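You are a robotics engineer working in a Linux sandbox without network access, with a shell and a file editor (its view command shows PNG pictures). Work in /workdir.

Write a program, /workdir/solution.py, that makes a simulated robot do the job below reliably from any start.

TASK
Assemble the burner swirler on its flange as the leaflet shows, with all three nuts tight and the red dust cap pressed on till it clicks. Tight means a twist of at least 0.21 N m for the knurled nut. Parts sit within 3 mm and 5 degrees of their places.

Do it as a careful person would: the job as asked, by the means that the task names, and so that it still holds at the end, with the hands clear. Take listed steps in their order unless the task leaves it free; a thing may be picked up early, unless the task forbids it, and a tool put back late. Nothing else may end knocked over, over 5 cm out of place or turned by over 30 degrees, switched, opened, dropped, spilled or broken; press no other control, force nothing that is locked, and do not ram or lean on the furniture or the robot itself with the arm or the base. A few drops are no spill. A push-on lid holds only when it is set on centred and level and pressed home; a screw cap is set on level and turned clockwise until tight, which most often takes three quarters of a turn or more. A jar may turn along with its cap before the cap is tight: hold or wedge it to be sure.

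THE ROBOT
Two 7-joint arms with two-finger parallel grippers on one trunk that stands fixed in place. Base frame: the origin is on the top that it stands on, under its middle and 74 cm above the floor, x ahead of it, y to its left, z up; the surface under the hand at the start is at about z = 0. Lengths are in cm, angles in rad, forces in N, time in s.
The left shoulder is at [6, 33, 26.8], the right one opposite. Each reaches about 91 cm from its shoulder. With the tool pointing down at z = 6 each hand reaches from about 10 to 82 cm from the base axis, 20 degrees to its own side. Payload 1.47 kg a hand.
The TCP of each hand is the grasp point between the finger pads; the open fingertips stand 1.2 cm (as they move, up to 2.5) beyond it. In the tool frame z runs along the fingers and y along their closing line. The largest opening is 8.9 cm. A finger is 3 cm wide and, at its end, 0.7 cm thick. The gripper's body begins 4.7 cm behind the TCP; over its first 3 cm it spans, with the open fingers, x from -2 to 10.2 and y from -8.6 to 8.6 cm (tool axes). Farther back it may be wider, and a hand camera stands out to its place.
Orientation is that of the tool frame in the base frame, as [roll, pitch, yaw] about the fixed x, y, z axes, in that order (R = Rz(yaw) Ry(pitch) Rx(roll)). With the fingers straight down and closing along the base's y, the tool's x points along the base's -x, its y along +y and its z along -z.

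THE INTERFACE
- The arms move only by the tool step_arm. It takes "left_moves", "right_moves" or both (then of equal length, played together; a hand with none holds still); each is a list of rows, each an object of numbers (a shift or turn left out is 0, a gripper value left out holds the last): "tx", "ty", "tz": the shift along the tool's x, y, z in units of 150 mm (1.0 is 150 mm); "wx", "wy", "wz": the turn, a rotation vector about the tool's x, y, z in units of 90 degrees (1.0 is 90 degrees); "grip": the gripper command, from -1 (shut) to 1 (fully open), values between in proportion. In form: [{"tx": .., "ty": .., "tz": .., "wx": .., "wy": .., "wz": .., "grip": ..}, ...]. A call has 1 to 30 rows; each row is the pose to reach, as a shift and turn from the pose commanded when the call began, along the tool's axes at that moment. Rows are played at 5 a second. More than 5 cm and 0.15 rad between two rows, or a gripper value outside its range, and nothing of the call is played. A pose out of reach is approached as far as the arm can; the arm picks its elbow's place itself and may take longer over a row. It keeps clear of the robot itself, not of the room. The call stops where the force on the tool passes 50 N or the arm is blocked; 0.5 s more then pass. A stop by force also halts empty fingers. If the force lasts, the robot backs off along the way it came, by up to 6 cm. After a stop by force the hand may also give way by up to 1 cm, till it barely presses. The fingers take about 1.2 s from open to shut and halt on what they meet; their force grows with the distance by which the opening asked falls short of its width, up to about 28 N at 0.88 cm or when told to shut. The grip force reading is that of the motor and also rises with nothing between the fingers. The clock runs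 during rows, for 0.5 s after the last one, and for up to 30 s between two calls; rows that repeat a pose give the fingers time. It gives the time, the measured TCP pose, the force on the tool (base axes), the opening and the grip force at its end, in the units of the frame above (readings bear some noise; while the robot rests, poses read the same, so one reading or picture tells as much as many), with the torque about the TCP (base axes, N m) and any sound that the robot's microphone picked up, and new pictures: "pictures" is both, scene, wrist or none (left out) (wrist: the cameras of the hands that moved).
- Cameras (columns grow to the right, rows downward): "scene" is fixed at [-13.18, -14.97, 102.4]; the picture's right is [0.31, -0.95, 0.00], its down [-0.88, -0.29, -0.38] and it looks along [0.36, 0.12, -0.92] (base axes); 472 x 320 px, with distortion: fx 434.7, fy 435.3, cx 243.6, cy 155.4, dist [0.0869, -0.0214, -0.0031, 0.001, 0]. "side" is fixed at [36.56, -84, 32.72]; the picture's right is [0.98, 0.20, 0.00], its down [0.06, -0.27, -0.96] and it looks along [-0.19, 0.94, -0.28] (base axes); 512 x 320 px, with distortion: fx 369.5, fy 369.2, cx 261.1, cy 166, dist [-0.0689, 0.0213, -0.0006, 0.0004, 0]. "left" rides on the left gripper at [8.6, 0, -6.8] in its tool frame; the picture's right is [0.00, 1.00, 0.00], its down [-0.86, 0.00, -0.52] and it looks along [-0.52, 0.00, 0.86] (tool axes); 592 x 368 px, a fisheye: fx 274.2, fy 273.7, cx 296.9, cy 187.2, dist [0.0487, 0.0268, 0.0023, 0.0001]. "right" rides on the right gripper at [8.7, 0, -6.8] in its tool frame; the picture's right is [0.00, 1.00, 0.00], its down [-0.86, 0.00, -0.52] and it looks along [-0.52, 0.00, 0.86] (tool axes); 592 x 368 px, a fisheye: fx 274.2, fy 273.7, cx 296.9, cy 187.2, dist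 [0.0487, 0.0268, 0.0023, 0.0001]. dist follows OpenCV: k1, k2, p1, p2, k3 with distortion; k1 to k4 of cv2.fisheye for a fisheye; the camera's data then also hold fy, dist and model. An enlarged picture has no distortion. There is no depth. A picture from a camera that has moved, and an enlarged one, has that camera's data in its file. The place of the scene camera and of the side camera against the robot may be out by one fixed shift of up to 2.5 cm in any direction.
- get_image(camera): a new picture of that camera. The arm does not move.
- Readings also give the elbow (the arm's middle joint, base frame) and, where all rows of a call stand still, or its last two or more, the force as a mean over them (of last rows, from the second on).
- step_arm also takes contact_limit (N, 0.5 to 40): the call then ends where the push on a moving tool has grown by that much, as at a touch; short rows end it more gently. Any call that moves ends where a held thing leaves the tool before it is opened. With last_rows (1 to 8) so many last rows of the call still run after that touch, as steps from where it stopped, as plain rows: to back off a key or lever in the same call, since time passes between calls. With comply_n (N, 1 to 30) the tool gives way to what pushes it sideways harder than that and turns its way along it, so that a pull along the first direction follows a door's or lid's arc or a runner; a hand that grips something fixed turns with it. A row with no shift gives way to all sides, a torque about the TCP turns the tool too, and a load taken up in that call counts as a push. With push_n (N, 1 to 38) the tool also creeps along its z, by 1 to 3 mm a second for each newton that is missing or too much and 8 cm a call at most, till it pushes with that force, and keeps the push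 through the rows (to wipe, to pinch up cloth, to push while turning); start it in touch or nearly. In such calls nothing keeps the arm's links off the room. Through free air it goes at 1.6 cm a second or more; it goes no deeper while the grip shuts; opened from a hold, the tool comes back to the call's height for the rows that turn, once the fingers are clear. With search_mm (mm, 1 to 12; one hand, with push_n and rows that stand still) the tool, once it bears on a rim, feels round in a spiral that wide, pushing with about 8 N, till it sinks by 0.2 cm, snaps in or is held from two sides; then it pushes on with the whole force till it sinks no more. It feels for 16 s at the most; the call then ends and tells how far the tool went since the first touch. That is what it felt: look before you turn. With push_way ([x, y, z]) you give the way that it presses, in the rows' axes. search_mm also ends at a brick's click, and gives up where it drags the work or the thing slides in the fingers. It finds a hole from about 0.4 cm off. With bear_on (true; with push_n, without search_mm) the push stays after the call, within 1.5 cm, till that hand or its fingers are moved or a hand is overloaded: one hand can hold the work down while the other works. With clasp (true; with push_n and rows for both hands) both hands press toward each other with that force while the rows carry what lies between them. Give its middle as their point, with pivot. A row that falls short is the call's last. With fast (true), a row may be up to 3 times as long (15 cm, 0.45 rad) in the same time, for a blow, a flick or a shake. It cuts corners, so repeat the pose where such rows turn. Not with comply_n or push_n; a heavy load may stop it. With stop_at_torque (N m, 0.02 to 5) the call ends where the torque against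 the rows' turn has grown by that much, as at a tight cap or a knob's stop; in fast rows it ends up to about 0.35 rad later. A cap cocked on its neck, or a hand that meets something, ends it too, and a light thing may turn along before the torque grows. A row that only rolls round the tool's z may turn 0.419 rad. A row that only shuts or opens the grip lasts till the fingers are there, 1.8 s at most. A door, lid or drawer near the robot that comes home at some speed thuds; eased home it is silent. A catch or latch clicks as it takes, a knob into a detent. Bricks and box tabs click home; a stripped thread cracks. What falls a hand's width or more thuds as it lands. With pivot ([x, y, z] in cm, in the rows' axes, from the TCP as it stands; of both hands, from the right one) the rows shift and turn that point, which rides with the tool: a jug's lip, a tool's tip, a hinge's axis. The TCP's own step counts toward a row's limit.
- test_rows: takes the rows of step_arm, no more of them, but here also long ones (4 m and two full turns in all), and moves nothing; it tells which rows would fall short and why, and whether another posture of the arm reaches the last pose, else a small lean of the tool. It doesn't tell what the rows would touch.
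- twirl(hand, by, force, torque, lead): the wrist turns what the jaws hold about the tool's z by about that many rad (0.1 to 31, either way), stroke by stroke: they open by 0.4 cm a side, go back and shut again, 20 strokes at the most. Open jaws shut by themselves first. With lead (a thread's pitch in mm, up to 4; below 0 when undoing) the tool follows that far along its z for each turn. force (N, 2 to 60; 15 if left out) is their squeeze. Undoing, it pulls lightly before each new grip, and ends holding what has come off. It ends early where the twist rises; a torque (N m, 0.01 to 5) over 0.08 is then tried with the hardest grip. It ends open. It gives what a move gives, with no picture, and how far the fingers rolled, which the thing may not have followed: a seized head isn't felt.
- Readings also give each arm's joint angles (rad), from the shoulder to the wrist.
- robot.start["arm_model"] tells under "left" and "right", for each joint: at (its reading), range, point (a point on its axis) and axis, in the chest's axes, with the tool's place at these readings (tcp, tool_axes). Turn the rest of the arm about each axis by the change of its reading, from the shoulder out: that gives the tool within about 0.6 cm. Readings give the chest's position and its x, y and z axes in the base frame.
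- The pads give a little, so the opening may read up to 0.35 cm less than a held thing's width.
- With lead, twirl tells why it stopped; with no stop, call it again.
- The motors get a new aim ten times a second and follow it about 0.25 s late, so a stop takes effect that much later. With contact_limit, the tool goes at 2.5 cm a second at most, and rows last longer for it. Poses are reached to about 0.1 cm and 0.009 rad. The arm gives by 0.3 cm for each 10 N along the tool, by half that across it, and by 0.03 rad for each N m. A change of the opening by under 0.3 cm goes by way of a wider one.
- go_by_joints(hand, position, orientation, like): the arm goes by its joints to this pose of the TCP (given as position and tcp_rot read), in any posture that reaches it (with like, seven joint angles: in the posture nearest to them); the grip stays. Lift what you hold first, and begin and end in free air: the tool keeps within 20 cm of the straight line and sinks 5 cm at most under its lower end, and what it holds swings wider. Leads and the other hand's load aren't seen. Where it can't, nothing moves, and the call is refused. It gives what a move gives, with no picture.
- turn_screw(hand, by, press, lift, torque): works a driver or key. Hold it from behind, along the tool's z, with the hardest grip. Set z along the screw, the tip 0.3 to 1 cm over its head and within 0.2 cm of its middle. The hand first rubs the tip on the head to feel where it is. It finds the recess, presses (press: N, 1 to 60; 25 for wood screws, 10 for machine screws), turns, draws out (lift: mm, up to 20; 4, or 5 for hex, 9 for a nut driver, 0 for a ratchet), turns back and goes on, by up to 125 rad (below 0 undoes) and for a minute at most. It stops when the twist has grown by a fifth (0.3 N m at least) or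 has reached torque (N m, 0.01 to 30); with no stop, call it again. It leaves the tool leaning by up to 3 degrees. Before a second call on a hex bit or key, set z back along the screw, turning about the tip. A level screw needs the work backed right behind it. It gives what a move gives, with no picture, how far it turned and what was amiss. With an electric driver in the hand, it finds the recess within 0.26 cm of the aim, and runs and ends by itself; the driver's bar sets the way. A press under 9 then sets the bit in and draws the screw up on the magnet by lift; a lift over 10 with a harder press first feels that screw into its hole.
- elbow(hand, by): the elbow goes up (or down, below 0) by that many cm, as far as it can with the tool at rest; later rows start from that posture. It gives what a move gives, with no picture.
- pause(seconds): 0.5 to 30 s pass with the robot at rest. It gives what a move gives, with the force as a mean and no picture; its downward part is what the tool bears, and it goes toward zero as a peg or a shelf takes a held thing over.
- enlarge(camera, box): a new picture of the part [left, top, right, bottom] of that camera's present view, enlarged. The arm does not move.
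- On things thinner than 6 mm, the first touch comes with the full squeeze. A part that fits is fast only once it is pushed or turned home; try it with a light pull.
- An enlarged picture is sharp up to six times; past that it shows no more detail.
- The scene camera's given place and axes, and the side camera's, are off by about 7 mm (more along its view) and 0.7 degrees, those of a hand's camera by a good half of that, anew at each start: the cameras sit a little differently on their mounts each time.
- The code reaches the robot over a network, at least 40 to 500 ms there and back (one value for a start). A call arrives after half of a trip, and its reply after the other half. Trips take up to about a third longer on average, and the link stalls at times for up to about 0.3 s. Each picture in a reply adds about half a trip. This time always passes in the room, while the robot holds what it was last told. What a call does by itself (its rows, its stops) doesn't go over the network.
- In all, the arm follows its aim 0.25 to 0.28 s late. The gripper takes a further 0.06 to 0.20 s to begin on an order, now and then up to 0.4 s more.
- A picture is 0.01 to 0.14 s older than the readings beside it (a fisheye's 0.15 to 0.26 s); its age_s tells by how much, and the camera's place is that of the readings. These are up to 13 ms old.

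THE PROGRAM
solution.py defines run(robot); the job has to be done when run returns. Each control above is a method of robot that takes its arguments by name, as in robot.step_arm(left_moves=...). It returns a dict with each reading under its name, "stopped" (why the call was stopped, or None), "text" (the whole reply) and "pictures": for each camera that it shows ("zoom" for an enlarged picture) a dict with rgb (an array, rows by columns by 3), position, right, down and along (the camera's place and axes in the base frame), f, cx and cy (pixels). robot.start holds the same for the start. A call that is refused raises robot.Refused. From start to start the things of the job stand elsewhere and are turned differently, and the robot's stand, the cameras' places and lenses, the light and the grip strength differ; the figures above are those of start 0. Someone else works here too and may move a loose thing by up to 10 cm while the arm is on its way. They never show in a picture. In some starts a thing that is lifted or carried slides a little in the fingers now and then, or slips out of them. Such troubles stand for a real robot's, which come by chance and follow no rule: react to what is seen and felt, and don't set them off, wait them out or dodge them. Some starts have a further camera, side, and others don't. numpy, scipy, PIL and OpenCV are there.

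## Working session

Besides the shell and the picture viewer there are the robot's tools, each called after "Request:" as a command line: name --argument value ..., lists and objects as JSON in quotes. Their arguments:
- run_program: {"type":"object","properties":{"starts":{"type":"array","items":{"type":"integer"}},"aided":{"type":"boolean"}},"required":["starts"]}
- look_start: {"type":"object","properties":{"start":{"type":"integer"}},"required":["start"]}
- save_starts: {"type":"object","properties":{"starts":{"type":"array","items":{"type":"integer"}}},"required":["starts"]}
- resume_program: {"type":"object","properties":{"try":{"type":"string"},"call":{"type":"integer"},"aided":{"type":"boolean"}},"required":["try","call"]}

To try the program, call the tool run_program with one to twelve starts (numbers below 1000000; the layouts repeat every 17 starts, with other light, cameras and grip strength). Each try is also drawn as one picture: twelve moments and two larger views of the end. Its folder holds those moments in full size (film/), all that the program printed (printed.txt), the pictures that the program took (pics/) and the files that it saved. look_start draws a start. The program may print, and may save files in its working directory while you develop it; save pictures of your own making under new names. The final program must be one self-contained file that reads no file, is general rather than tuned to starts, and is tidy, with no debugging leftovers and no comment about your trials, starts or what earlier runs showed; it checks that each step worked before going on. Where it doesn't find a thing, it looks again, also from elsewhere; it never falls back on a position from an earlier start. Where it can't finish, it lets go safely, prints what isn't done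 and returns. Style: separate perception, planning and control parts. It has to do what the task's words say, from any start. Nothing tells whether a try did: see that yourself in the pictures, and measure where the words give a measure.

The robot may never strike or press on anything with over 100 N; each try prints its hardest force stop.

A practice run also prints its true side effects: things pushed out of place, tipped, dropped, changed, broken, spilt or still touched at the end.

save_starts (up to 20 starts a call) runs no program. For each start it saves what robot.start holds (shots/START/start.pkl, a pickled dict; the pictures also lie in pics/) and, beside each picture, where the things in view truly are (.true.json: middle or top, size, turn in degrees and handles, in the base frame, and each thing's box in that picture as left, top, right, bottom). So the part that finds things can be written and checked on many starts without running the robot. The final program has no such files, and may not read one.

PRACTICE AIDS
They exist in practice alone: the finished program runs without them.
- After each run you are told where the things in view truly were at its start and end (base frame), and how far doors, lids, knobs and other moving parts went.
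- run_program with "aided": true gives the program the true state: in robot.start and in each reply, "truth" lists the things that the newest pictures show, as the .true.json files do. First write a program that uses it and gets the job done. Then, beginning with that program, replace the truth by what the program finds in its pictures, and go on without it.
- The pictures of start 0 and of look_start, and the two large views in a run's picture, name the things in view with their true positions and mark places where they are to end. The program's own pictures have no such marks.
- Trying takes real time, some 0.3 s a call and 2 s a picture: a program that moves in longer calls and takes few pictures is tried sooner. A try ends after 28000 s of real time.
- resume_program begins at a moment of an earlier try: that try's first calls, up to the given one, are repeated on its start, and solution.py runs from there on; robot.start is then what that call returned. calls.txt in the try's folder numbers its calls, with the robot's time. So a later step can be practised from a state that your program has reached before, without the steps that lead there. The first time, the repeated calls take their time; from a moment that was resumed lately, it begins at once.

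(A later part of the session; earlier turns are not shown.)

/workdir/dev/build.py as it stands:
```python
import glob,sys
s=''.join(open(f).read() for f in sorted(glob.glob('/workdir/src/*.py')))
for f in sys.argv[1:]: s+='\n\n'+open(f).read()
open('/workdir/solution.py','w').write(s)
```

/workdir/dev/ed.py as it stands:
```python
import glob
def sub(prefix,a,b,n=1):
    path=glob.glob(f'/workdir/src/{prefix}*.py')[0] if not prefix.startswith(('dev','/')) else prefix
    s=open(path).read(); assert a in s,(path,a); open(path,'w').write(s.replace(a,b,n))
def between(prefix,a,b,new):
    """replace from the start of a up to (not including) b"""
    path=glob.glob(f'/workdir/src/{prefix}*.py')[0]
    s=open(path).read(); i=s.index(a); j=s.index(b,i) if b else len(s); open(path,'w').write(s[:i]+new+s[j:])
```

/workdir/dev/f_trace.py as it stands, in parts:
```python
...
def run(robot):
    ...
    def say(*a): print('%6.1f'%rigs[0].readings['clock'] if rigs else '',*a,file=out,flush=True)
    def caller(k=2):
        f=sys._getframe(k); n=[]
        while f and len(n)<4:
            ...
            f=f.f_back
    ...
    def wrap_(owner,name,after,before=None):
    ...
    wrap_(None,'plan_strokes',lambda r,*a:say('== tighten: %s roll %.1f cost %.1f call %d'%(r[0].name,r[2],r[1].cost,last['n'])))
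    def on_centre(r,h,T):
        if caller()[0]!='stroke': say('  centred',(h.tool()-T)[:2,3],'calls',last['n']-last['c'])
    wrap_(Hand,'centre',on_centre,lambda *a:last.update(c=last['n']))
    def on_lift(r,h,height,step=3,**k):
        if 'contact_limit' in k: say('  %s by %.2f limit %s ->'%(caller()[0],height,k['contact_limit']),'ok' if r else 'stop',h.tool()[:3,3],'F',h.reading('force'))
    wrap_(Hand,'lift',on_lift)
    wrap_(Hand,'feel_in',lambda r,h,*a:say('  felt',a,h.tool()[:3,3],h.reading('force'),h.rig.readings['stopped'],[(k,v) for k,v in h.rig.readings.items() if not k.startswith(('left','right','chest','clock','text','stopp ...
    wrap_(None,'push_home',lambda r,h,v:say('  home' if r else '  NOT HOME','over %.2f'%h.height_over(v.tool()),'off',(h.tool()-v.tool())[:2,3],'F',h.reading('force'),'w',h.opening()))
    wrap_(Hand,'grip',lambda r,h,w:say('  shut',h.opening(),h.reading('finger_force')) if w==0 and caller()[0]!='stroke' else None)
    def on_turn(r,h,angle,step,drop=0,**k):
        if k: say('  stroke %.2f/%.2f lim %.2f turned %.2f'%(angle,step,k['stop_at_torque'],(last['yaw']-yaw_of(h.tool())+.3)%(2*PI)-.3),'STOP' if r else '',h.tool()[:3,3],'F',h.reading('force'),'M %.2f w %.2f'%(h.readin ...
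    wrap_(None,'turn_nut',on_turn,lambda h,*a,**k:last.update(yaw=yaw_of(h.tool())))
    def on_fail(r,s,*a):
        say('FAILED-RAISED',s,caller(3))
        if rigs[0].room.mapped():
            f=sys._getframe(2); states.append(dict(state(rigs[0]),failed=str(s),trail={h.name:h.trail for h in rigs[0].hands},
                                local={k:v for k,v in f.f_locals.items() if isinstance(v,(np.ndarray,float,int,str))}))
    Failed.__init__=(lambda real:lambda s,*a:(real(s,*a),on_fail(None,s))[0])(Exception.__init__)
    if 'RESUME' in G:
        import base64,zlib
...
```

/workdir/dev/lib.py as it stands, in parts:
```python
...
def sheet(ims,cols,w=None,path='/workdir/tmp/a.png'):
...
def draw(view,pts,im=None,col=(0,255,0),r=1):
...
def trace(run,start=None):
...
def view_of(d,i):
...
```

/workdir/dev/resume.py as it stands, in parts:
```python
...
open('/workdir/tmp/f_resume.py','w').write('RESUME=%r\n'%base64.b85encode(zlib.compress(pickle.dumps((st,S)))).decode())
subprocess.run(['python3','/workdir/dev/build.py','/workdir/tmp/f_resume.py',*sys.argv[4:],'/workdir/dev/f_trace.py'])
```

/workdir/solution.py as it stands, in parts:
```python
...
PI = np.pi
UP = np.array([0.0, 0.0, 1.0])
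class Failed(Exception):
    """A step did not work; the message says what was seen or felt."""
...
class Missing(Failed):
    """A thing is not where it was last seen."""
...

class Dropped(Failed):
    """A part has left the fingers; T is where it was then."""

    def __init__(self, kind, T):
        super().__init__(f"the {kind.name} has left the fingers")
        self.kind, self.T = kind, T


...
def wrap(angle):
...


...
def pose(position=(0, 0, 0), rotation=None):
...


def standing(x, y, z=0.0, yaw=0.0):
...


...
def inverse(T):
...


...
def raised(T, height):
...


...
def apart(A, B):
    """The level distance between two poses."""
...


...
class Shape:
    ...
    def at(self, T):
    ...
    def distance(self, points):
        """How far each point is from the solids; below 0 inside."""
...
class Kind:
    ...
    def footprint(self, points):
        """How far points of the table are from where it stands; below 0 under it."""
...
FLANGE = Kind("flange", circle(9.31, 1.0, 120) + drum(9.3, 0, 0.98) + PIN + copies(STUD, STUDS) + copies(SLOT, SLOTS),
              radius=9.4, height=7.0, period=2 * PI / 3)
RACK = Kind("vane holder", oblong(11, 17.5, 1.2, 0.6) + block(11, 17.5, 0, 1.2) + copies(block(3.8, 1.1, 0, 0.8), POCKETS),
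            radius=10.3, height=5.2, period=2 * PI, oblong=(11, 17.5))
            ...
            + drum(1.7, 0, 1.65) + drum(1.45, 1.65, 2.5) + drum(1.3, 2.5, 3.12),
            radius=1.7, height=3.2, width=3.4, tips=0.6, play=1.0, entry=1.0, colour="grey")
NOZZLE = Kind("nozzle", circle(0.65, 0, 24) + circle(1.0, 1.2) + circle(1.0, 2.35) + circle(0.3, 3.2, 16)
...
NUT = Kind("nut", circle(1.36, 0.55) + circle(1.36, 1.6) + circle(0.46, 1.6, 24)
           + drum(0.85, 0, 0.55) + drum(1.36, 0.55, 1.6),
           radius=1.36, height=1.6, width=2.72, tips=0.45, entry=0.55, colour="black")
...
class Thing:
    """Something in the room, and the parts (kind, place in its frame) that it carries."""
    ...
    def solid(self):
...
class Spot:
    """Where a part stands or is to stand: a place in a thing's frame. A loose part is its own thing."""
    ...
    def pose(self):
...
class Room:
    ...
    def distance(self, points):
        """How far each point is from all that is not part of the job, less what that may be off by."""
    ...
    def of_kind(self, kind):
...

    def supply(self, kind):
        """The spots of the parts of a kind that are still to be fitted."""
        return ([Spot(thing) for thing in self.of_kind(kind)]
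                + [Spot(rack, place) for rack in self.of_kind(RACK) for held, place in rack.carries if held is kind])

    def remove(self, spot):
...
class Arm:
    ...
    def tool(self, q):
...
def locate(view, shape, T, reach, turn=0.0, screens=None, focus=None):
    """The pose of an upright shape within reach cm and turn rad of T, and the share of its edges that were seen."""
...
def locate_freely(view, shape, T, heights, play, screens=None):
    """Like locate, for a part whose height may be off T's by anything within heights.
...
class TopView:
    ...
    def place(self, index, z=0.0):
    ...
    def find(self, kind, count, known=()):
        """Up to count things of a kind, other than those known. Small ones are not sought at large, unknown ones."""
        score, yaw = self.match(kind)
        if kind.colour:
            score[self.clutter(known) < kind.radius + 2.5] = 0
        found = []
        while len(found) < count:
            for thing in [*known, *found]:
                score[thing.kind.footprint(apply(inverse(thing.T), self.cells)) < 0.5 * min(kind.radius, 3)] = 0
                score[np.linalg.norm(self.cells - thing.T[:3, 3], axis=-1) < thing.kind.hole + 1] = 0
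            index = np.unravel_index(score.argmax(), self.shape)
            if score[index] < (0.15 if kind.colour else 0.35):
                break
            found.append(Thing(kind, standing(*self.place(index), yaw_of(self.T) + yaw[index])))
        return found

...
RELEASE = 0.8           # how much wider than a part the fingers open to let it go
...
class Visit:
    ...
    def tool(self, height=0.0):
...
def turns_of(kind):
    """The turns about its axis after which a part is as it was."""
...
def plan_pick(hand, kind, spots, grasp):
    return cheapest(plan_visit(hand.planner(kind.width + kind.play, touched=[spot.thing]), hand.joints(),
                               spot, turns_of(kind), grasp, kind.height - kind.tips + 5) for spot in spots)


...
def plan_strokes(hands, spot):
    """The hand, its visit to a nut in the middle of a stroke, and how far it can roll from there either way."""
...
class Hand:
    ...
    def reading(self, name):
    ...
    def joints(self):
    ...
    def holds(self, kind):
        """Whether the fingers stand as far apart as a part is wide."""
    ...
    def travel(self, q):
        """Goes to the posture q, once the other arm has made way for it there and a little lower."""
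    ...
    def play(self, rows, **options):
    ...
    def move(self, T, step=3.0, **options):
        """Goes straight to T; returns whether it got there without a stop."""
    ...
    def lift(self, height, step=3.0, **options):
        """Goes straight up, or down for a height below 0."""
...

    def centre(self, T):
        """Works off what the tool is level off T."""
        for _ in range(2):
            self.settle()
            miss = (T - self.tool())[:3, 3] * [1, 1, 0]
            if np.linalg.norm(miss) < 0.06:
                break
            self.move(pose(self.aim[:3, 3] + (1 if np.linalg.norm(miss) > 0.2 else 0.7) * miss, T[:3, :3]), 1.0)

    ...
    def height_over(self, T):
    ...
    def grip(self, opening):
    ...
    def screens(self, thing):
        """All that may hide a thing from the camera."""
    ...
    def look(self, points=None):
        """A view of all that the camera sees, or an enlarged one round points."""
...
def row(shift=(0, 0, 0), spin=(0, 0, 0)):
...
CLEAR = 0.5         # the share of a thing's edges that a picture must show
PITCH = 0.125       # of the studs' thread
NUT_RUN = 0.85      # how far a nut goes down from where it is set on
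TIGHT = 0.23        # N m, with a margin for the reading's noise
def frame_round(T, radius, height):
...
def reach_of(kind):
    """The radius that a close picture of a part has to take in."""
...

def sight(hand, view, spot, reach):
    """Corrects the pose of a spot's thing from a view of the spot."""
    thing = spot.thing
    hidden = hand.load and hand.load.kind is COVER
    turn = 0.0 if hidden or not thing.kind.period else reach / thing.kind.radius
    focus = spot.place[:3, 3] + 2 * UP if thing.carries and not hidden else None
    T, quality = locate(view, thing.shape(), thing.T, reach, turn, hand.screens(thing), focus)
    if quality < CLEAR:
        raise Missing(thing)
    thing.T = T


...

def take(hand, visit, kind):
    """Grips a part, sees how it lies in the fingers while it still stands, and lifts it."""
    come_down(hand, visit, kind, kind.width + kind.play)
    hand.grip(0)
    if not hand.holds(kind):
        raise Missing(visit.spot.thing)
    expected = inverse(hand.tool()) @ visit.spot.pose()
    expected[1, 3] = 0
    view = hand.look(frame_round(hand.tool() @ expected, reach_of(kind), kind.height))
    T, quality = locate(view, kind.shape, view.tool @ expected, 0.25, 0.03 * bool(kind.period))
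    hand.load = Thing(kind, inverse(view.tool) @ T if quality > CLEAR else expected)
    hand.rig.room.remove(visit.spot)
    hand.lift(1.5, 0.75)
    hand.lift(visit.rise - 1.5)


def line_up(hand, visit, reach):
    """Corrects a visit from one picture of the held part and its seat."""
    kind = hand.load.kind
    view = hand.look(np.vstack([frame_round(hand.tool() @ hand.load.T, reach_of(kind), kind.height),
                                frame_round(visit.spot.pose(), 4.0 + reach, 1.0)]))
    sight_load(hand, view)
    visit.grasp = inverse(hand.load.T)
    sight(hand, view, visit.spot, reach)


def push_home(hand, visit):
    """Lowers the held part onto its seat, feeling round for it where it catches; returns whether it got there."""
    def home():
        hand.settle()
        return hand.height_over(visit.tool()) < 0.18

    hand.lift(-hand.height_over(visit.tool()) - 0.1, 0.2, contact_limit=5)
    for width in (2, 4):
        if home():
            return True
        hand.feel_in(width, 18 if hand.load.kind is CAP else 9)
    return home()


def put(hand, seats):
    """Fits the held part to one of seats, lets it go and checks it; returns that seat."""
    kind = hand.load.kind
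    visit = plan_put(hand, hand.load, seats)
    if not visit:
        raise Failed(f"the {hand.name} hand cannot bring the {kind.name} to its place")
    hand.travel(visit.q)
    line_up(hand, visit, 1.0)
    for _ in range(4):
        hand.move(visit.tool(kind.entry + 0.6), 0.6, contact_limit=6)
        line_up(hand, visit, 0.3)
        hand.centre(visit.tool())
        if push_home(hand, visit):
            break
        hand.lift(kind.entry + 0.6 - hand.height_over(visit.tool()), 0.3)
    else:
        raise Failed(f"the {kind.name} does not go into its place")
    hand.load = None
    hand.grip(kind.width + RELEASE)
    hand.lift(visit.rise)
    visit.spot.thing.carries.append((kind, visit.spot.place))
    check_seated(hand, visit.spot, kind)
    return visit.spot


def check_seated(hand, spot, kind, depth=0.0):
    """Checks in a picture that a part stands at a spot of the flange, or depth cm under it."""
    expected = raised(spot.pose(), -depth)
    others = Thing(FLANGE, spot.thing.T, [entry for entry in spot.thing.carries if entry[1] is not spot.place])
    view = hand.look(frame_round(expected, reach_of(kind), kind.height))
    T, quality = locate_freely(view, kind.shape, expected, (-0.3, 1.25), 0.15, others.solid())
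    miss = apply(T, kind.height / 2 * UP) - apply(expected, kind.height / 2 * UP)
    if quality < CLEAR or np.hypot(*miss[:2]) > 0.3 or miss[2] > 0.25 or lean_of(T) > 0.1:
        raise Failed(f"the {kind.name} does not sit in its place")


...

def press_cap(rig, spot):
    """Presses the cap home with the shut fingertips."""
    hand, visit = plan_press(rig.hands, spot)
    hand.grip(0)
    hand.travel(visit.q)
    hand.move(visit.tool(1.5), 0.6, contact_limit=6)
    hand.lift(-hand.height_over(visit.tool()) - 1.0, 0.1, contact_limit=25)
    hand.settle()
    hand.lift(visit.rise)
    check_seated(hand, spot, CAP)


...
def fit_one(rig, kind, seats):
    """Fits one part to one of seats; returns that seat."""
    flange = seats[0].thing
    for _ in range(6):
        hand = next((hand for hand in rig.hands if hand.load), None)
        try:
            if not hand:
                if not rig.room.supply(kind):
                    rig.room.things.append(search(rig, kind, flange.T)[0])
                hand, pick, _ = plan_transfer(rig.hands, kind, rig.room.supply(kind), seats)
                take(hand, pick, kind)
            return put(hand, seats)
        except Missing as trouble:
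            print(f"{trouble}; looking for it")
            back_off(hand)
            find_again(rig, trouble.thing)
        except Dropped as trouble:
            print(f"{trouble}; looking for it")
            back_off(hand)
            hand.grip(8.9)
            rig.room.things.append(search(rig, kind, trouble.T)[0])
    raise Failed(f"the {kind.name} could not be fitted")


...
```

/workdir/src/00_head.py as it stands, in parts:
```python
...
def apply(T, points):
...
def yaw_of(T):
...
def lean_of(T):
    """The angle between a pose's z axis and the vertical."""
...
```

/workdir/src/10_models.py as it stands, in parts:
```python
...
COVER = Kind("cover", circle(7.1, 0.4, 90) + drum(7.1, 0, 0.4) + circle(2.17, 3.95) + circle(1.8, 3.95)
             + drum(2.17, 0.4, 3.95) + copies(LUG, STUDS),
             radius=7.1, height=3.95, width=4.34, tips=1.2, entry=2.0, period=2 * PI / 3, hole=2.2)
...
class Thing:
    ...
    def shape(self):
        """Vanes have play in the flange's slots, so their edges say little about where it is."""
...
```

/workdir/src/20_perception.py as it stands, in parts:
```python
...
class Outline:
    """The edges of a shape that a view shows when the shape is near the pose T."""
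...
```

```bash
cd /workdir && cat > tmp/t.py <<'EOF'
import sys; sys.path.insert(0,'dev')
from lib import *
ims=[]
for s,idx,name in ((2,(41,42,44,47,48,49),'cone'),(10,(41,46),'cone'),(7,(83,88),'nut')):
    d=trace(24,s)
    for i in idx:
        e=d['log'][i]; print(s,i,e['by'][:2],e['hand'],e['tool'][:3,3],[(t['centre'],t['tilt'],t['size']) for t in e['truth'] or [] if name in t['name']])
        ims.append(view_of(d,i).rgb.astype(np.uint8))
    for st in d['states']:
        if 'left the fingers' in st.get('failed',''): r=st['readings']; print('   drop at',r['left_position'],r['right_position'],r['stopped'],r.get('heard'),r['left_opening'],r['right_opening'])
sheet([cv2.resize(i,(int(i.shape[1]*260/i.shape[0]),260),interpolation=cv2.INTER_AREA) for i in ims],4)
EOF
python3 tmp/t.py; sed -n '/== nozzle/,$p' runs/024_start2/trace.txt | grep -v "centred\|STOPPED step" | sed 's/stopped in row.*//' | cut -c1-130 | head -50
```

```text
2 41 ['take', 'fit_one'] left [ 4.61 45.53  3.07] [([4.6, 45.3, 1.6], 0, [3.4, 3.4, 3.2])]
2 42 ['circle_round', 'from_near'] left [ 3.66 54.86 30.04] [([7.4, 40.6, 2.0], 157, [3.4, 3.4, 3.2])]
2 44 ['circle_round', 'from_near'] left [ 3.67 54.88 30.03] [([7.4, 40.6, 2.0], 158, [3.4, 3.4, 3.2])]
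2 47 ['circle_round', 'from_near'] left [19.84 11.53 30.02] [([7.5, 40.6, 1.9], 160, [3.4, 3.4, 3.2])]
2 48 ['circle_round', 'from_near'] left [19.83 11.56 30.03] [([7.5, 40.6, 1.9], 160, [3.4, 3.4, 3.2])]
2 49 ['circle_round', 'from_near'] left [19.83 11.56 29.99] [([7.5, 40.6, 1.9], 160, [3.4, 3.4, 3.2])]
   drop at [4.68, 45.47, 10.58] [36.64, -24.77, 33.09] None None 2.77 1.26
10 41 ['take', 'fit_one'] left [36.95 41.71  3.11] [([37.0, 41.7, 1.6], 0, [3.4, 3.4, 3.2])]
10 46 ['come_down', 'take'] left [36.97 45.63 10.6 ] [([37.0, 45.6, 1.6], 0, [3.4, 3.4, 3.2])]
   drop at [36.89, 41.65, 10.58] [27.39, -27.27, 37.2] None None 0.63 8.9
7 83 ['take', 'fit_one'] right [ 15.2  -26.83   3.08] [([14.9, -26.9, 0.8], 0, [2.8, 2.8, 1.6]), ([20.4, 10.4, 6.4], 0, [2.8, 2.8, 1.6])]
7 88 ['come_down', 'take'] right [ 14.29 -26.92   9.22] [([14.1, -26.8, 0.8], 0, [2.8, 2.8, 1.6]), ([20.4, 10.4, 6.4], 0, [2.8, 2.8, 1.6])]
   drop at [34.68, 61.61, 33.29] [15.14, -26.86, 5.5] None None 3.56 1.8
 354.1 == nozzle: left at [20.7 77.6] tilt -20 heading -90 cost 1.4 1.2 call 203
 362.0   see #51 sight/come_down q=0.97 d=[-0.1  -0.12  0.  ] yaw 0.000 lean 0.000
 366.2   see #52 sight/come_down q=1.00 d=[-0.   -0.02  0.  ] yaw 0.000 lean 0.000
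 369.3   come_down by -2.83 limit 5 -> ok [20.58 76.61  3.76] F [-0.1 -0.9  0.3]
 370.9   shut 2.0 27.9
 372.1   see #53 take/fit_one q=0.91 d=[-0.02  0.11  0.  ] yaw 0.000 lean 0.002
 379.6   see #54 sight_load/line_up q=0.91 d=[-0.    0.02 -0.03] yaw 0.000 lean 0.007
 379.6   see #54 sight/line_up q=0.90 d=[ 0.05 -0.07  0.  ] yaw -0.023 lean 0.000
 385.2   see #55 sight_load/line_up q=0.95 d=[-0.03 -0.02 -0.  ] yaw 0.000 lean 0.013
 385.2   see #55 sight/line_up q=0.90 d=[-0.01  0.03  0.  ] yaw -0.001 lean 0.000
 388.6   push_home by -1.92 limit 5 -> ok [31.23 18.79  6.52] F [-0.1  0.5 -0.4]
 389.9   home over -0.18 off [ 0.01 -0.02] F [-0.2 -0.5  0.4] w 2.0
 393.6   see #56 check_seated/put q=0.99 d=[ 0.02 -0.1  -1.05] yaw -0.000 lean 0.006
 393.6 == cover: right at [22.06 -2.39] tilt 0 heading 49 cost 2.1 0.9 call 228
 401.9   see #57 sight/come_down q=0.91 d=[ 0.19 -0.23  0.  ] yaw -0.002 lean 0.000
 406.2   see #58 sight/come_down q=0.79 d=[-0.03  0.    0.  ] yaw 0.000 lean 0.000
 411.9   come_down by -3.69 limit 5 -> ok [22.24 -2.58  3.6 ] F [ 0.3 -0.6 -0.2]
 414.0   shut 4.38 28.0
 415.2   see #59 take/fit_one q=0.57 d=[0.01 0.   0.  ] yaw 0.002 lean 0.000
 424.9   see #60 sight_load/line_up q=0.50 d=[ 0.01  0.   -0.28] yaw -0.003 lean 0.008
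 424.9   see #60 sight/line_up q=0.60 d=[-0.03  0.08  0.  ] yaw 0.000 lean 0.000
 429.3   see #61 sight_load/line_up q=0.52 d=[0.   0.01 0.01] yaw 0.004 lean 0.004
 429.3   see #61 sight/line_up q=0.82 d=[ 0.02 -0.04  0.  ] yaw 0.000 lean 0.000
 435.2   push_home by -2.67 limit 5 -> stop [30.86 19.79 10.95] F [ 0.2  0.5 -2.8]
 442.4   felt (2, 9) [31.36 19.27 10.89] [2.  1.2 6.8] None [('the right tool went since the first touch', [0.43, -0.57, -0.08]), 
 456.2   felt (4, 9) [31.43 19.67  9.56] [ 1.1 -0.2 -0.9] 
 457.4   NOT HOME over 0.74 off [ 0.51 -0.11] F [ 0.3  0.  -1.9] w 4.35
 461.9   see #62 sight_load/line_up q=0.54 d=[ 0.09 -0.18  0.29] yaw 0.009 lean 0.138
 461.9   see #62 sight/line_up q=0.80 d=[-0.01 -0.    0.  ] yaw 0.000 lean 0.000
 467.9   push_home by -2.96 limit 5 -> stop [31.11 19.5  10.68] F [ 0.6  0.5 -1.7]
 474.4   felt (2, 9) [31.12 19.72  9.8 ] [ 0.   0.8 -1.5] 
 487.4   felt (4, 9) [30.9  19.56  8.67] [ 0.7 -0.5 -1.2] 
 488.7   home over 0.14 off [-0.12  0.03] F [ 0.2 -0.2 -3. ] w 4.35
 493.0   see #63 check_seated/put q=0.72 d=[ 0.04  0.03 -0.  ] yaw -0.001 lean 0.010
 493.0 == nut: right at [41.1  4.4] tilt 0 heading 180 cost 0.8 0.6 call 277
 499.7   see #64 sight/come_down q=1.00 d=[ 0.24 -0.02  0.  ] yaw 0.000 lean 0.000
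 504.0   see #65 sight/come_down q=0.98 d=[ 0.01 -0.02  0.  ] yaw 0.000 lean 0.000
 506.6   come_down by -2.16 limit 5 -> ok [41.39  4.38  2.85] F [-0.3  1.   1.1]
 508.2   shut 2.76 28.0
 509.5   see #66 take/fit_one q=0.98 d=[0.01 0.04 0.  ] yaw 0.000 lean 0.002
 515.9   see #67 sight_load/line_up q=1.00 d=[ 0.01 -0.01 -0.02] yaw -0.000 lean 0.008
 515.9   see #67 sight/line_up q=0.63 d=[-0.41  0.    0.  ] yaw 0.054 lean 0.000
 521.1   see #68 sight_load/line_up q=0.99 d=[ 0.01  0.01 -0.01] yaw -0.000 lean 0.008
 521.1   see #68 sight/line_up q=0.48 d=[0.09 0.11 0.  ] yaw -0.027 lean 0.000
 521.1 FAILED-RAISED the flange is not where it was ['__init__', 'sight', 'line_up', 'put']
 544.4   see #71 orient/find_again q=0.83 d=[-0.15  0.34  0.  ] yaw -0.317 lean 0.000
 553.4   see #73 sight_load/line_up q=1.00 d=[-0.   -0.   -0.15] yaw 0.000 lean 0.008
 553.4   see #73 sight/line_up q=0.68 d=[-0.12  0.12  0.  ] yaw 0.021 lean 0.000
 557.7   see #74 sight_load/line_up q=1.00 d=[-0.  0.  0.] yaw -0.000 lean 0.003
 557.7   see #74 sight/line_up q=0.93 d=[-0.15  0.05  0.  ] yaw 0.021 lean 0.000
```

View /workdir/tmp/a.png

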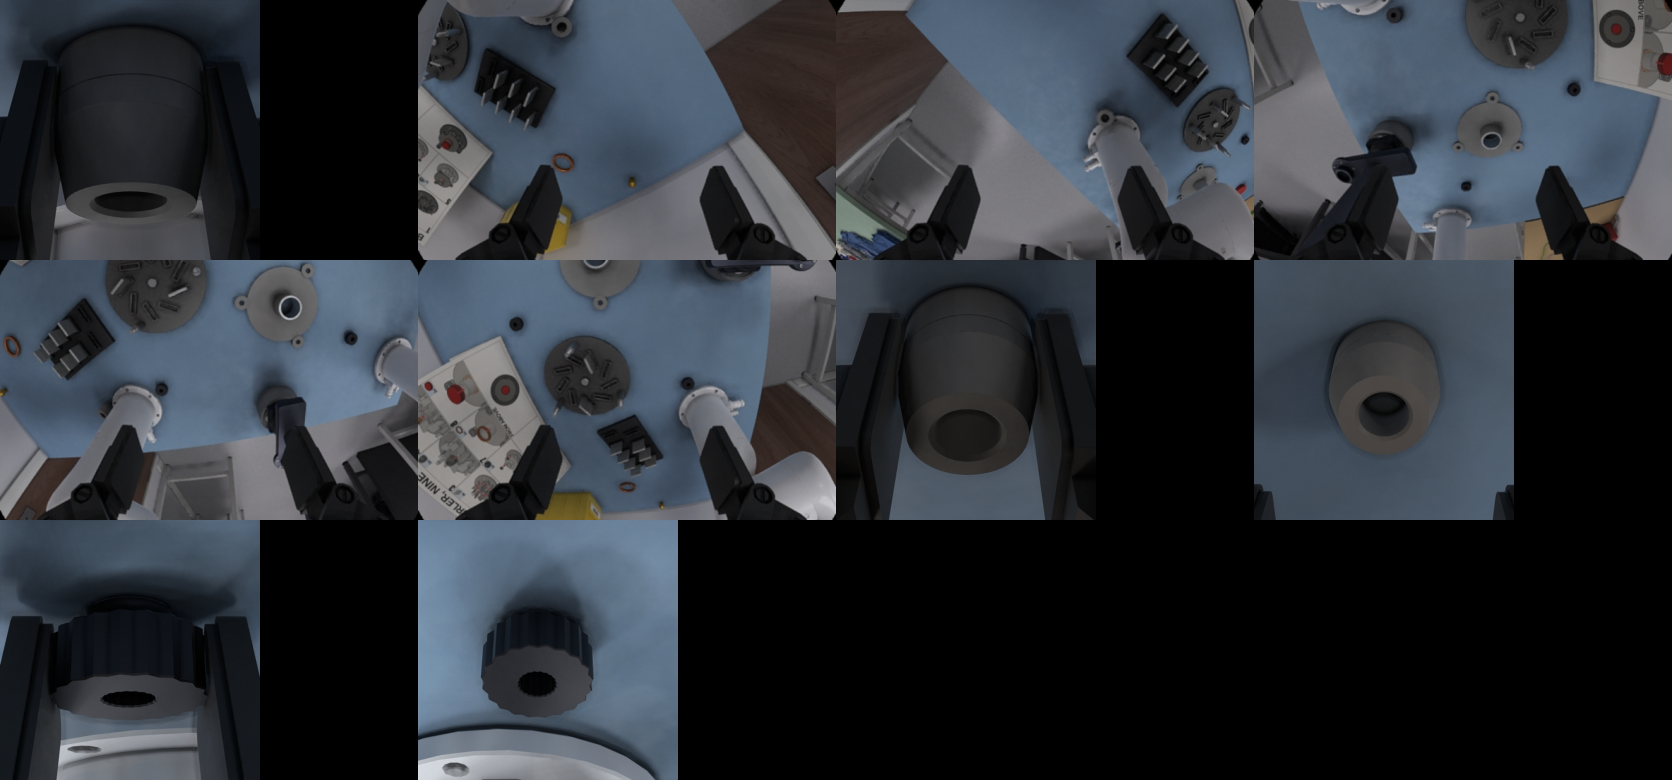

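```bash
cd /workdir && cat > tmp/t.py <<'EOF'
import sys; sys.path.insert(0,'dev')
from lib import *
ims=[]
def overlay2(v):
    im=np.ascontiguousarray((255*(v.rgb/255)**.7).astype(np.uint8))
    for by,T0,T,q in v.e['fits']:
        if by in('sight_load','take'): sh=COVER.shape
        else: sh=[t for t in v.things if np.allclose(t.T,T0)][0].shape()
        o=Outline(v,sh,T); im=draw(v,apply(T,o.points),im,(0,255,0) if by=='sight' else (255,0,255),1.0)
    return im
for s,idx in ((2,(59,60,61,62)),(3,(53,55))):
    d=trace(24,s)
    for i in idx:
        e=d['log'][i]; v=view_of(d,i); T=e['fits'][0][2]
        print(s,i,e['by'][:2],e['tool'][:3,3],'fit',T[:3,3],'yaw %.1f lean %.1f'%(np.degrees(yaw_of(T)),np.degrees(lean_of(T))),[(t['centre'],t['yaw'],t['tilt'],t['foot_top_z']) for t in e['truth'] or [] if 'cover' in t['name'] or 'flange' in t['name']])
        ims.append(overlay2(v))
sheet([cv2.resize(i,(500,500),interpolation=cv2.INTER_AREA) for i in ims],3)
EOF
python3 tmp/t.py
```

```text
2 59 ['take', 'fit_one'] [22.24 -2.6   3.6 ] fit [22.23 -2.62 -0.  ] yaw 108.8 lean 0.0 [([31.0, 19.7, 3.5], 177.0, 0, [0.0, 7.0]), ([22.5, -1.5, 2.0], -12.0, 0, [0.0, 4.0])]
2 60 ['line_up', 'put'] [31.   19.79 15.06] fit [31.02 19.77 11.18] yaw 177.3 lean 0.4 [([31.0, 19.7, 3.5], 177.0, 0, [0.0, 7.0]), ([30.1, 20.4, 13.1], 52.0, 0, [11.1, 15.2])]
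2 61 ['line_up', 'put'] [30.97 19.92 11.38] fit [31.02 19.92  7.51] yaw 178.1 lean 0.2 [([31.0, 19.7, 3.5], 177.0, 0, [0.0, 7.0]), ([30.1, 20.6, 9.4], 53.0, 0, [7.4, 11.5])]
2 62 ['line_up', 'put'] [31.4  19.77 11.47] fit [31.58 19.59  7.88] yaw 177.3 lean 7.9 [([31.0, 19.7, 3.5], 177.0, 0, [0.0, 7.0]), ([30.6, 20.5, 9.7], 47.0, 8, [6.3, 13.0])]
3 53 ['take', 'fit_one'] [43.54 -8.7   3.61] fit [43.55 -8.77  0.  ] yaw 57.5 lean 0.0 [([30.4, 15.8, 3.5], -83.0, 0, [0.0, 7.0]), ([43.5, -9.9, 2.0], 178.0, 0, [0.0, 4.0])]
3 55 ['line_up', 'put'] [30.42 15.82 11.08] fit [30.4  15.78  7.55] yaw 38.4 lean 0.2 [([30.4, 15.8, 3.5], -83.0, 0, [0.0, 7.0]), ([30.0, 14.8, 9.5], 159.0, 0, [7.4, 11.5])]
```

View /workdir/tmp/a.png

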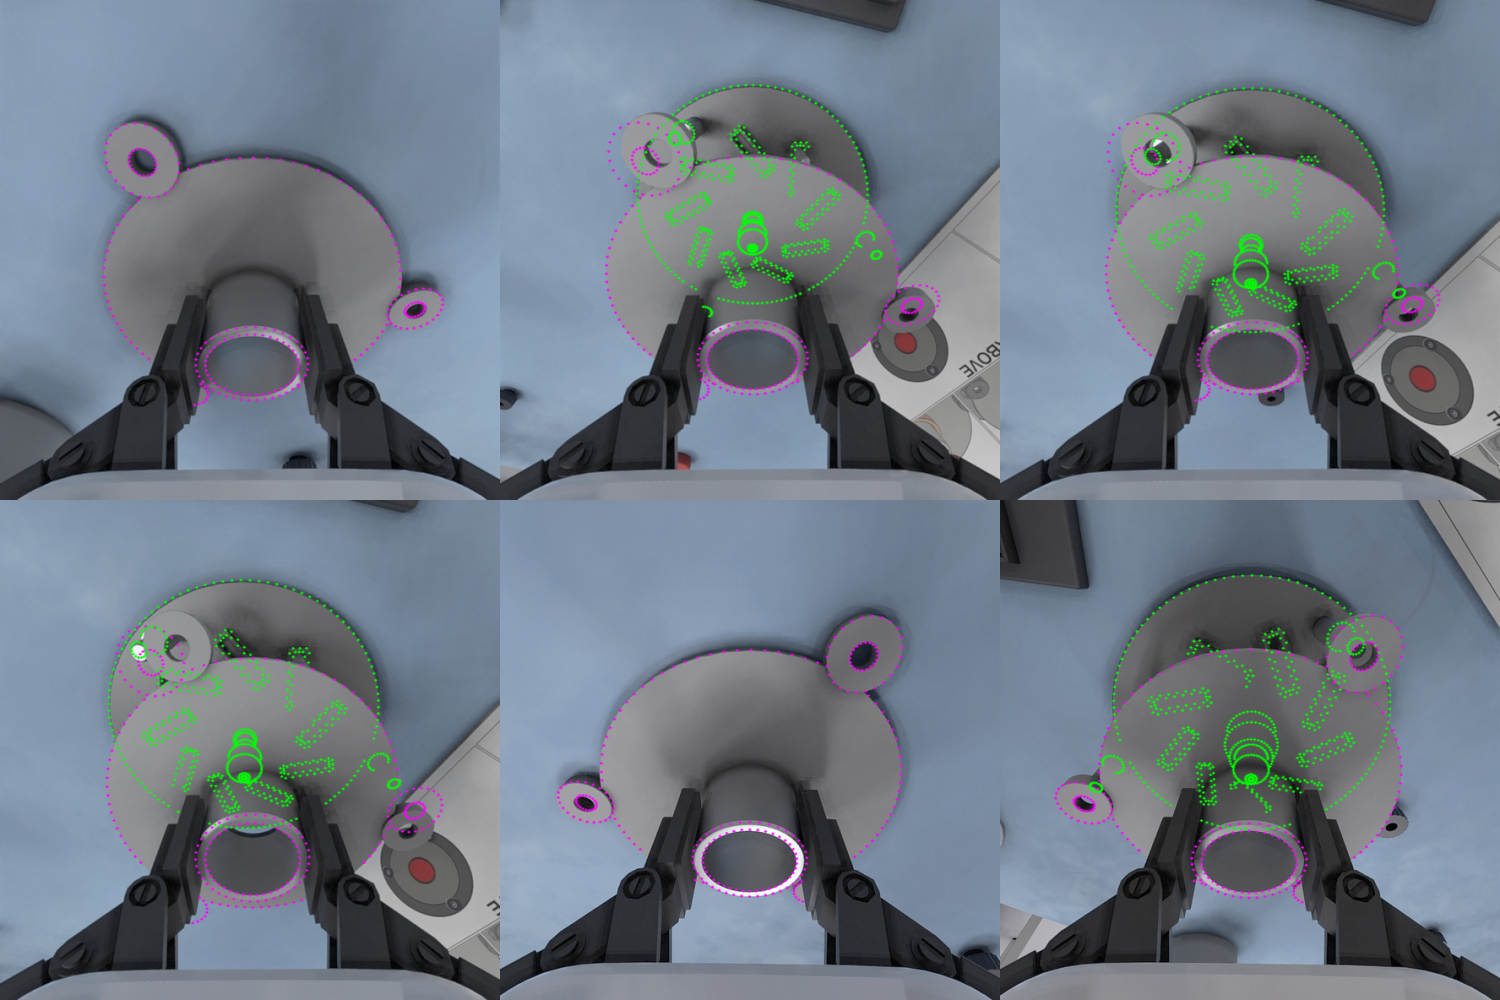

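```bash
cd /workdir && cat > tmp/e.py <<'EOF'
import sys; sys.path.insert(0,'/workdir/dev')
from ed import *
between('60','def sight(hand','def take','''def sight(hand, spot, close, also=()):
    """Corrects the pose of a spot's thing from a picture of all of it, or from a close one of the spot.

    also: further points that the picture is to show."""
    thing, kind = spot.thing, spot.thing.kind
    covered = hand.load and hand.load.kind is COVER
    local = close and kind in (FLANGE, RACK) and not covered
    frame = frame_round(spot.pose(), 4.3, 3.0) if local else frame_round(thing.T, reach_of(kind) + 0.7 * (not close), kind.height)
    view = hand.look(np.vstack([frame, *also]))
    if hand.load:
        sight_load(hand, view)
    reach = 0.35 if close else 1.0
    turn = 0.0 if local or not kind.period else 0.03 if covered else reach / kind.radius
    T, quality = locate(view, thing.shape(), thing.T, reach, turn, hand.screens(thing), spot.place[:3, 3] + 2 * UP if local else None)
    if quality < CLEAR:
        raise Missing(thing)
    thing.T = T


def sight_load(hand, view):
    """Corrects the pose of the held part, which may have slid, tipped or turned in the fingers."""
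    load, kind = hand.load, hand.load.kind
    T = view.tool @ load.T
    if kind is COVER:
        T = T @ standing(0, 0, 0, wrap(yaw_of(locate(view, kind.shape, T, 0.6, 0.3)[0]) - yaw_of(T)))
    T, quality = locate_freely(view, kind.shape, T, (-1.6, 0.45), 0.05)
    if quality < CLEAR:
        raise Failed(f"the {kind.name} does not show clearly in the fingers")
    load.T = inverse(view.tool) @ T


def come_down(hand, visit, kind, opening):
    """Brings the open fingers round a part, with one look from over it and one from just above."""
    spot = visit.spot
    hand.grip(opening)
    hand.travel(visit.q)
    sight(hand, spot, close=False)
    if not hand.move(visit.tool(kind.height - kind.tips + 1.0), 0.6, contact_limit=6):
        raise Missing(spot.thing)
    sight(hand, spot, close=True)
    hand.centre(visit.tool(), 0.11)
    hand.lift(-hand.height_over(visit.tool()), 0.35, contact_limit=5)
    if hand.height_over(visit.tool()) > 0.3:
        raise Missing(spot.thing)


''')
between('60','def line_up','def push_home','''def line_up(hand, visit, close):
    """Corrects a visit from one picture of the held part and its seat."""
    kind = hand.load.kind
    sight(hand, visit.spot, close, [frame_round(hand.tool() @ hand.load.T, reach_of(kind), kind.height)])
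    visit.grasp = inverse(hand.load.T)


''')
sub('60','line_up(hand, visit, 1.0)','line_up(hand, visit, close=False)')
sub('60','''line_up(hand, visit, 0.3)
        hand.centre(visit.tool())''','''line_up(hand, visit, close=True)
        hand.centre(visit.tool(), 0.06)''')
sub('40','''    def centre(self, T):
        """Works off what the tool is level off T."""''','''    def centre(self, T, tolerance):
        """Works off what the tool is level off T."""''')
sub('40',"if np.linalg.norm(miss) < 0.06:","if np.linalg.norm(miss) < tolerance:")
sub('60','''    visit.spot.thing.carries.append((kind, visit.spot.place))
    check_seated(hand, visit.spot, kind)
''','''    check_seated(hand, visit.spot, kind)
    visit.spot.thing.carries.append((kind, visit.spot.place))
''')
between('60','def check_seated','def press_cap','''def check_seated(hand, spot, kind):
    """Checks in a picture that a part stands at a spot of the flange."""
    expected = spot.pose()
    others = Thing(FLANGE, spot.thing.T, [(held, at) for held, at in spot.thing.carries
                                          if held is not kind or apart(at, spot.place) > 0.1])
    view = hand.look(frame_round(expected, reach_of(kind) + 0.3, kind.height))
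    T, quality = locate_freely(view, kind.shape, expected, (-0.3, 1.25), 0.15, others.solid())
    miss = apply(T, kind.height / 2 * UP) - apply(expected, kind.height / 2 * UP)
    if quality < CLEAR:
        raise Dropped(kind, expected)
    if np.hypot(*miss[:2]) > 0.3 or abs(miss[2] + 0.1) > 0.45 or lean_of(T) > 0.1:
        raise Askew(Thing(kind, T))


def tighten(rig, spot):
    """Runs a nut down its stud, stroke by stroke, and tightens it till it bears the twist that is asked for."""
    hand, visit, roll = plan_strokes(rig.hands, spot)
    come_down(hand, visit, NUT, NUT.width + RELEASE)
    hand.lift(0.1 - NUT_RUN, 0.3)
    middle = visit.tool(0.1 - NUT_RUN)

    def stroke(angle, step, torque=None):
        """Returns whether the nut stood that torque."""
        hand.roll(-roll - wrap(yaw_of(middle) - yaw_of(hand.aim)))
        hand.centre(pose(middle[:3, 3], hand.aim[:3, :3]), 0.14)
        hand.grip(0)
        if not hand.holds(NUT):
            raise Failed("the nut is not between the fingers")
        drop = 0.04 + PITCH * angle / (2 * PI)
        limit = {"stop_at_torque": torque + max(0.0, -float(hand.reading("moment")[2]))} if torque else {}
        stopped = hand.roll(angle, step, drop, **limit)
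        hand.grip(NUT.width + RELEASE)
        hand.aim[2, 3] += 0 if stopped else 0
        return "torque" in str(stopped)

    for _ in range(int(1.5 * PI * NUT_RUN / PITCH / roll)):
        if stroke(2 * roll, 0.41, 0.12):
            break
    else:
        raise Failed("the nut turns without coming tight")
    for _ in range(6):
        for _ in range(2):
            stroke(min(2 * roll, 1.64), 0.41)
        if stroke(0.6, 0.025, TIGHT):
            break
    else:
        raise Failed("the nut does not bear the twist that is asked for")
    hand.roll(-wrap(yaw_of(middle) - yaw_of(hand.aim)))
    hand.lift(visit.rise)
    rig.room.remove(spot)
    spot.thing.carries.append((NUT, raised(spot.place, -NUT_RUN)))
    check_seated(hand, Spot(spot.thing, raised(spot.place, -NUT_RUN)), NUT)


''')
sub('60','''        hand.roll(-roll - wrap(yaw_of(middle) - yaw_of(hand.aim)))
''','''        hand.roll(-roll - wrap(yaw_of(middle) - yaw_of(hand.aim)), sink=hand.aim[2, 3] - middle[2, 3])
''')
sub('60','''        drop = 0.04 + PITCH * angle / (2 * PI)
''','')
sub('60','hand.roll(angle, step, drop, **limit)','hand.roll(angle, step, 0.04 + PITCH * angle / (2 * PI), **limit)')
sub('60','''        hand.aim[2, 3] += 0 if stopped else 0
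''','')
sub('40','''    def centre(self''','''    def roll(self, angle, step=0.41, sink=0.0, **options):
        """Rolls the tool clockwise in rows of about step rad, going along its z by a little; returns the stop, if any."""
        count = int(max(1, np.ceil(abs(angle) / step - 1e-6), np.ceil(abs(sink) / 0.12)))
        shares = np.arange(1, count + 1) / count
        stopped = self.play([row((0, 0, sink * share), (0, 0, angle * share)) for share in shares], **options)["stopped"]
        self.aim = self.tool() if stopped else self.aim @ standing(0, 0, sink, angle)
        return stopped

    def centre(self''')
sub('00','''class Dropped(''','''class Askew(Failed):
    """A part that was let go does not sit in its place."""

    def __init__(self, thing):
        super().__init__(f"the {thing.kind.name} does not sit in its place")
        self.thing = thing


class Dropped(''')
sub('10','''    def supply(self, kind):
        """The spots of the parts of a kind that are still to be fitted."""
        return ([Spot(thing) for thing in self.of_kind(kind)]
                + [Spot(rack, place) for rack in self.of_kind(RACK) for held, place in rack.carries if held is kind])
''','''    def at(self, spot):
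        """The thing of a spot, and what that stands on."""
        return [thing for thing in self.things
                if thing is spot.thing or thing.kind.footprint(apply(inverse(thing.T), spot.pose()[:3, 3])) < 1.2]

    def supply(self, kind):
        """The spots of the parts of a kind that are to be fitted next: one that stands on something else goes first."""
        loose = [Spot(thing) for thing in self.of_kind(kind)]
        racked = [Spot(rack, place) for rack in self.of_kind(RACK) for held, place in rack.carries if held is kind]
        return [spot for spot in loose if len(self.at(spot)) > 1] or loose or racked
''')
sub('35','touched=[spot.thing]), hand.joints(),\n                               spot, turns_of(kind)','touched=hand.rig.room.at(spot)), hand.joints(),\n                               spot, turns_of(kind)')
sub('10','width=3.4, tips=0.6','width=3.4, tips=0.3')
sub('25','''                score[np.linalg.norm(self.cells - thing.T[:3, 3], axis=-1) < thing.kind.hole + 1] = 0
''','''                score[np.linalg.norm(self.cells - thing.T[:3, 3], axis=-1) < thing.kind.hole + 1] = 0
                if thing.kind is COVER and thing in known:
                    score[thing.solid().distance(self.cells) < 0.5] = 0
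''')
sub('70','''        except Dropped as''','''        except Askew as trouble:
            print(f"{trouble}; taking it again")
            rig.room.things.append(trouble.thing)
        except Dropped as''')
between('dev/f_trace.py','    def on_centre','    def on_lift','''    def on_centre(r,h,T,*a):
        if caller()[0]!='stroke': say('  centred',(h.tool()-T)[:2,3],'calls',last['n']-last['c'])
    wrap_(Hand,'centre',on_centre,lambda *a:last.update(c=last['n']))
''') if False else None
sub('dev/f_trace.py','def on_centre(r,h,T):','def on_centre(r,h,T,*a):')
sub('dev/f_trace.py',"def on_turn(r,h,angle,step,drop=0,**k):\n        if k: say(","def on_turn(r,h,angle,step=0,sink=0,**k):\n        if step: say(")
sub('dev/f_trace.py',"k['stop_at_torque']","k.get('stop_at_torque',0)")
sub('dev/f_trace.py',"wrap_(None,'turn_nut'","wrap_(Hand,'roll'")
EOF
python3 tmp/e.py && cat > dev/f_probe.py <<'EOF'
_roll=Hand.roll; _probed=[]
def _nut_yaw(h):
    r=h.rig.robot.get_image(camera='scene'); r2=h.rig.robot.get_image(camera=h.name)
    return [t['yaw'] for t in list(r.get('truth',[]))+list(r2.get('truth',[])) if 'nut' in t['name'] and np.linalg.norm(np.array(t['centre'][:2])-h.aim[:2,3])<1][:1]
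def _probe(h,angle,step=0.41,sink=0.0,**k):
    if step<0.1 and not _probed and _nut_yaw(h):
        _probed.append(1); out=[('y',_nut_yaw(h))]
        h.grip(NUT.width+RELEASE); _roll(h,1.0); h.grip(0)
        for i in range(14):
            _roll(h,-0.06); out.append((round(float(h.reading('moment')[2]),2),_nut_yaw(h)))
        open('probe.txt','w').write(str(out))
    return _roll(h,angle,step,sink,**k)
Hand.roll=_probe
EOF
python3 - <<'EOF'
import sys; sys.path.insert(0,'/workdir/dev')
from lib import *
d=trace(24,2)
for i in (60,61,62):
    v=view_of(d,i); 
    class H: load=v.load
    t=time.time(); sight_load(H,v); T=v.tool@H.load.T; print(T[:3,3],np.degrees(yaw_of(T))%120,np.degrees(lean_of(T)),time.time()-t)
EOF
python3 dev/build.py dev/f_probe.py dev/f_trace.py && python3 -c "import ast;ast.parse(open('solution.py').read())"
```

```text
[31.02 19.78 11.2 ] 53.28619750973158 0.1536910530616294 1.4903535842895508
[31.01 19.92  7.51] 53.791297440977075 0.4330762008973978 1.4309186935424805
[31.57 19.59  7.9 ] 48.548613202813726 7.951102234053196 1.3761804103851318
```

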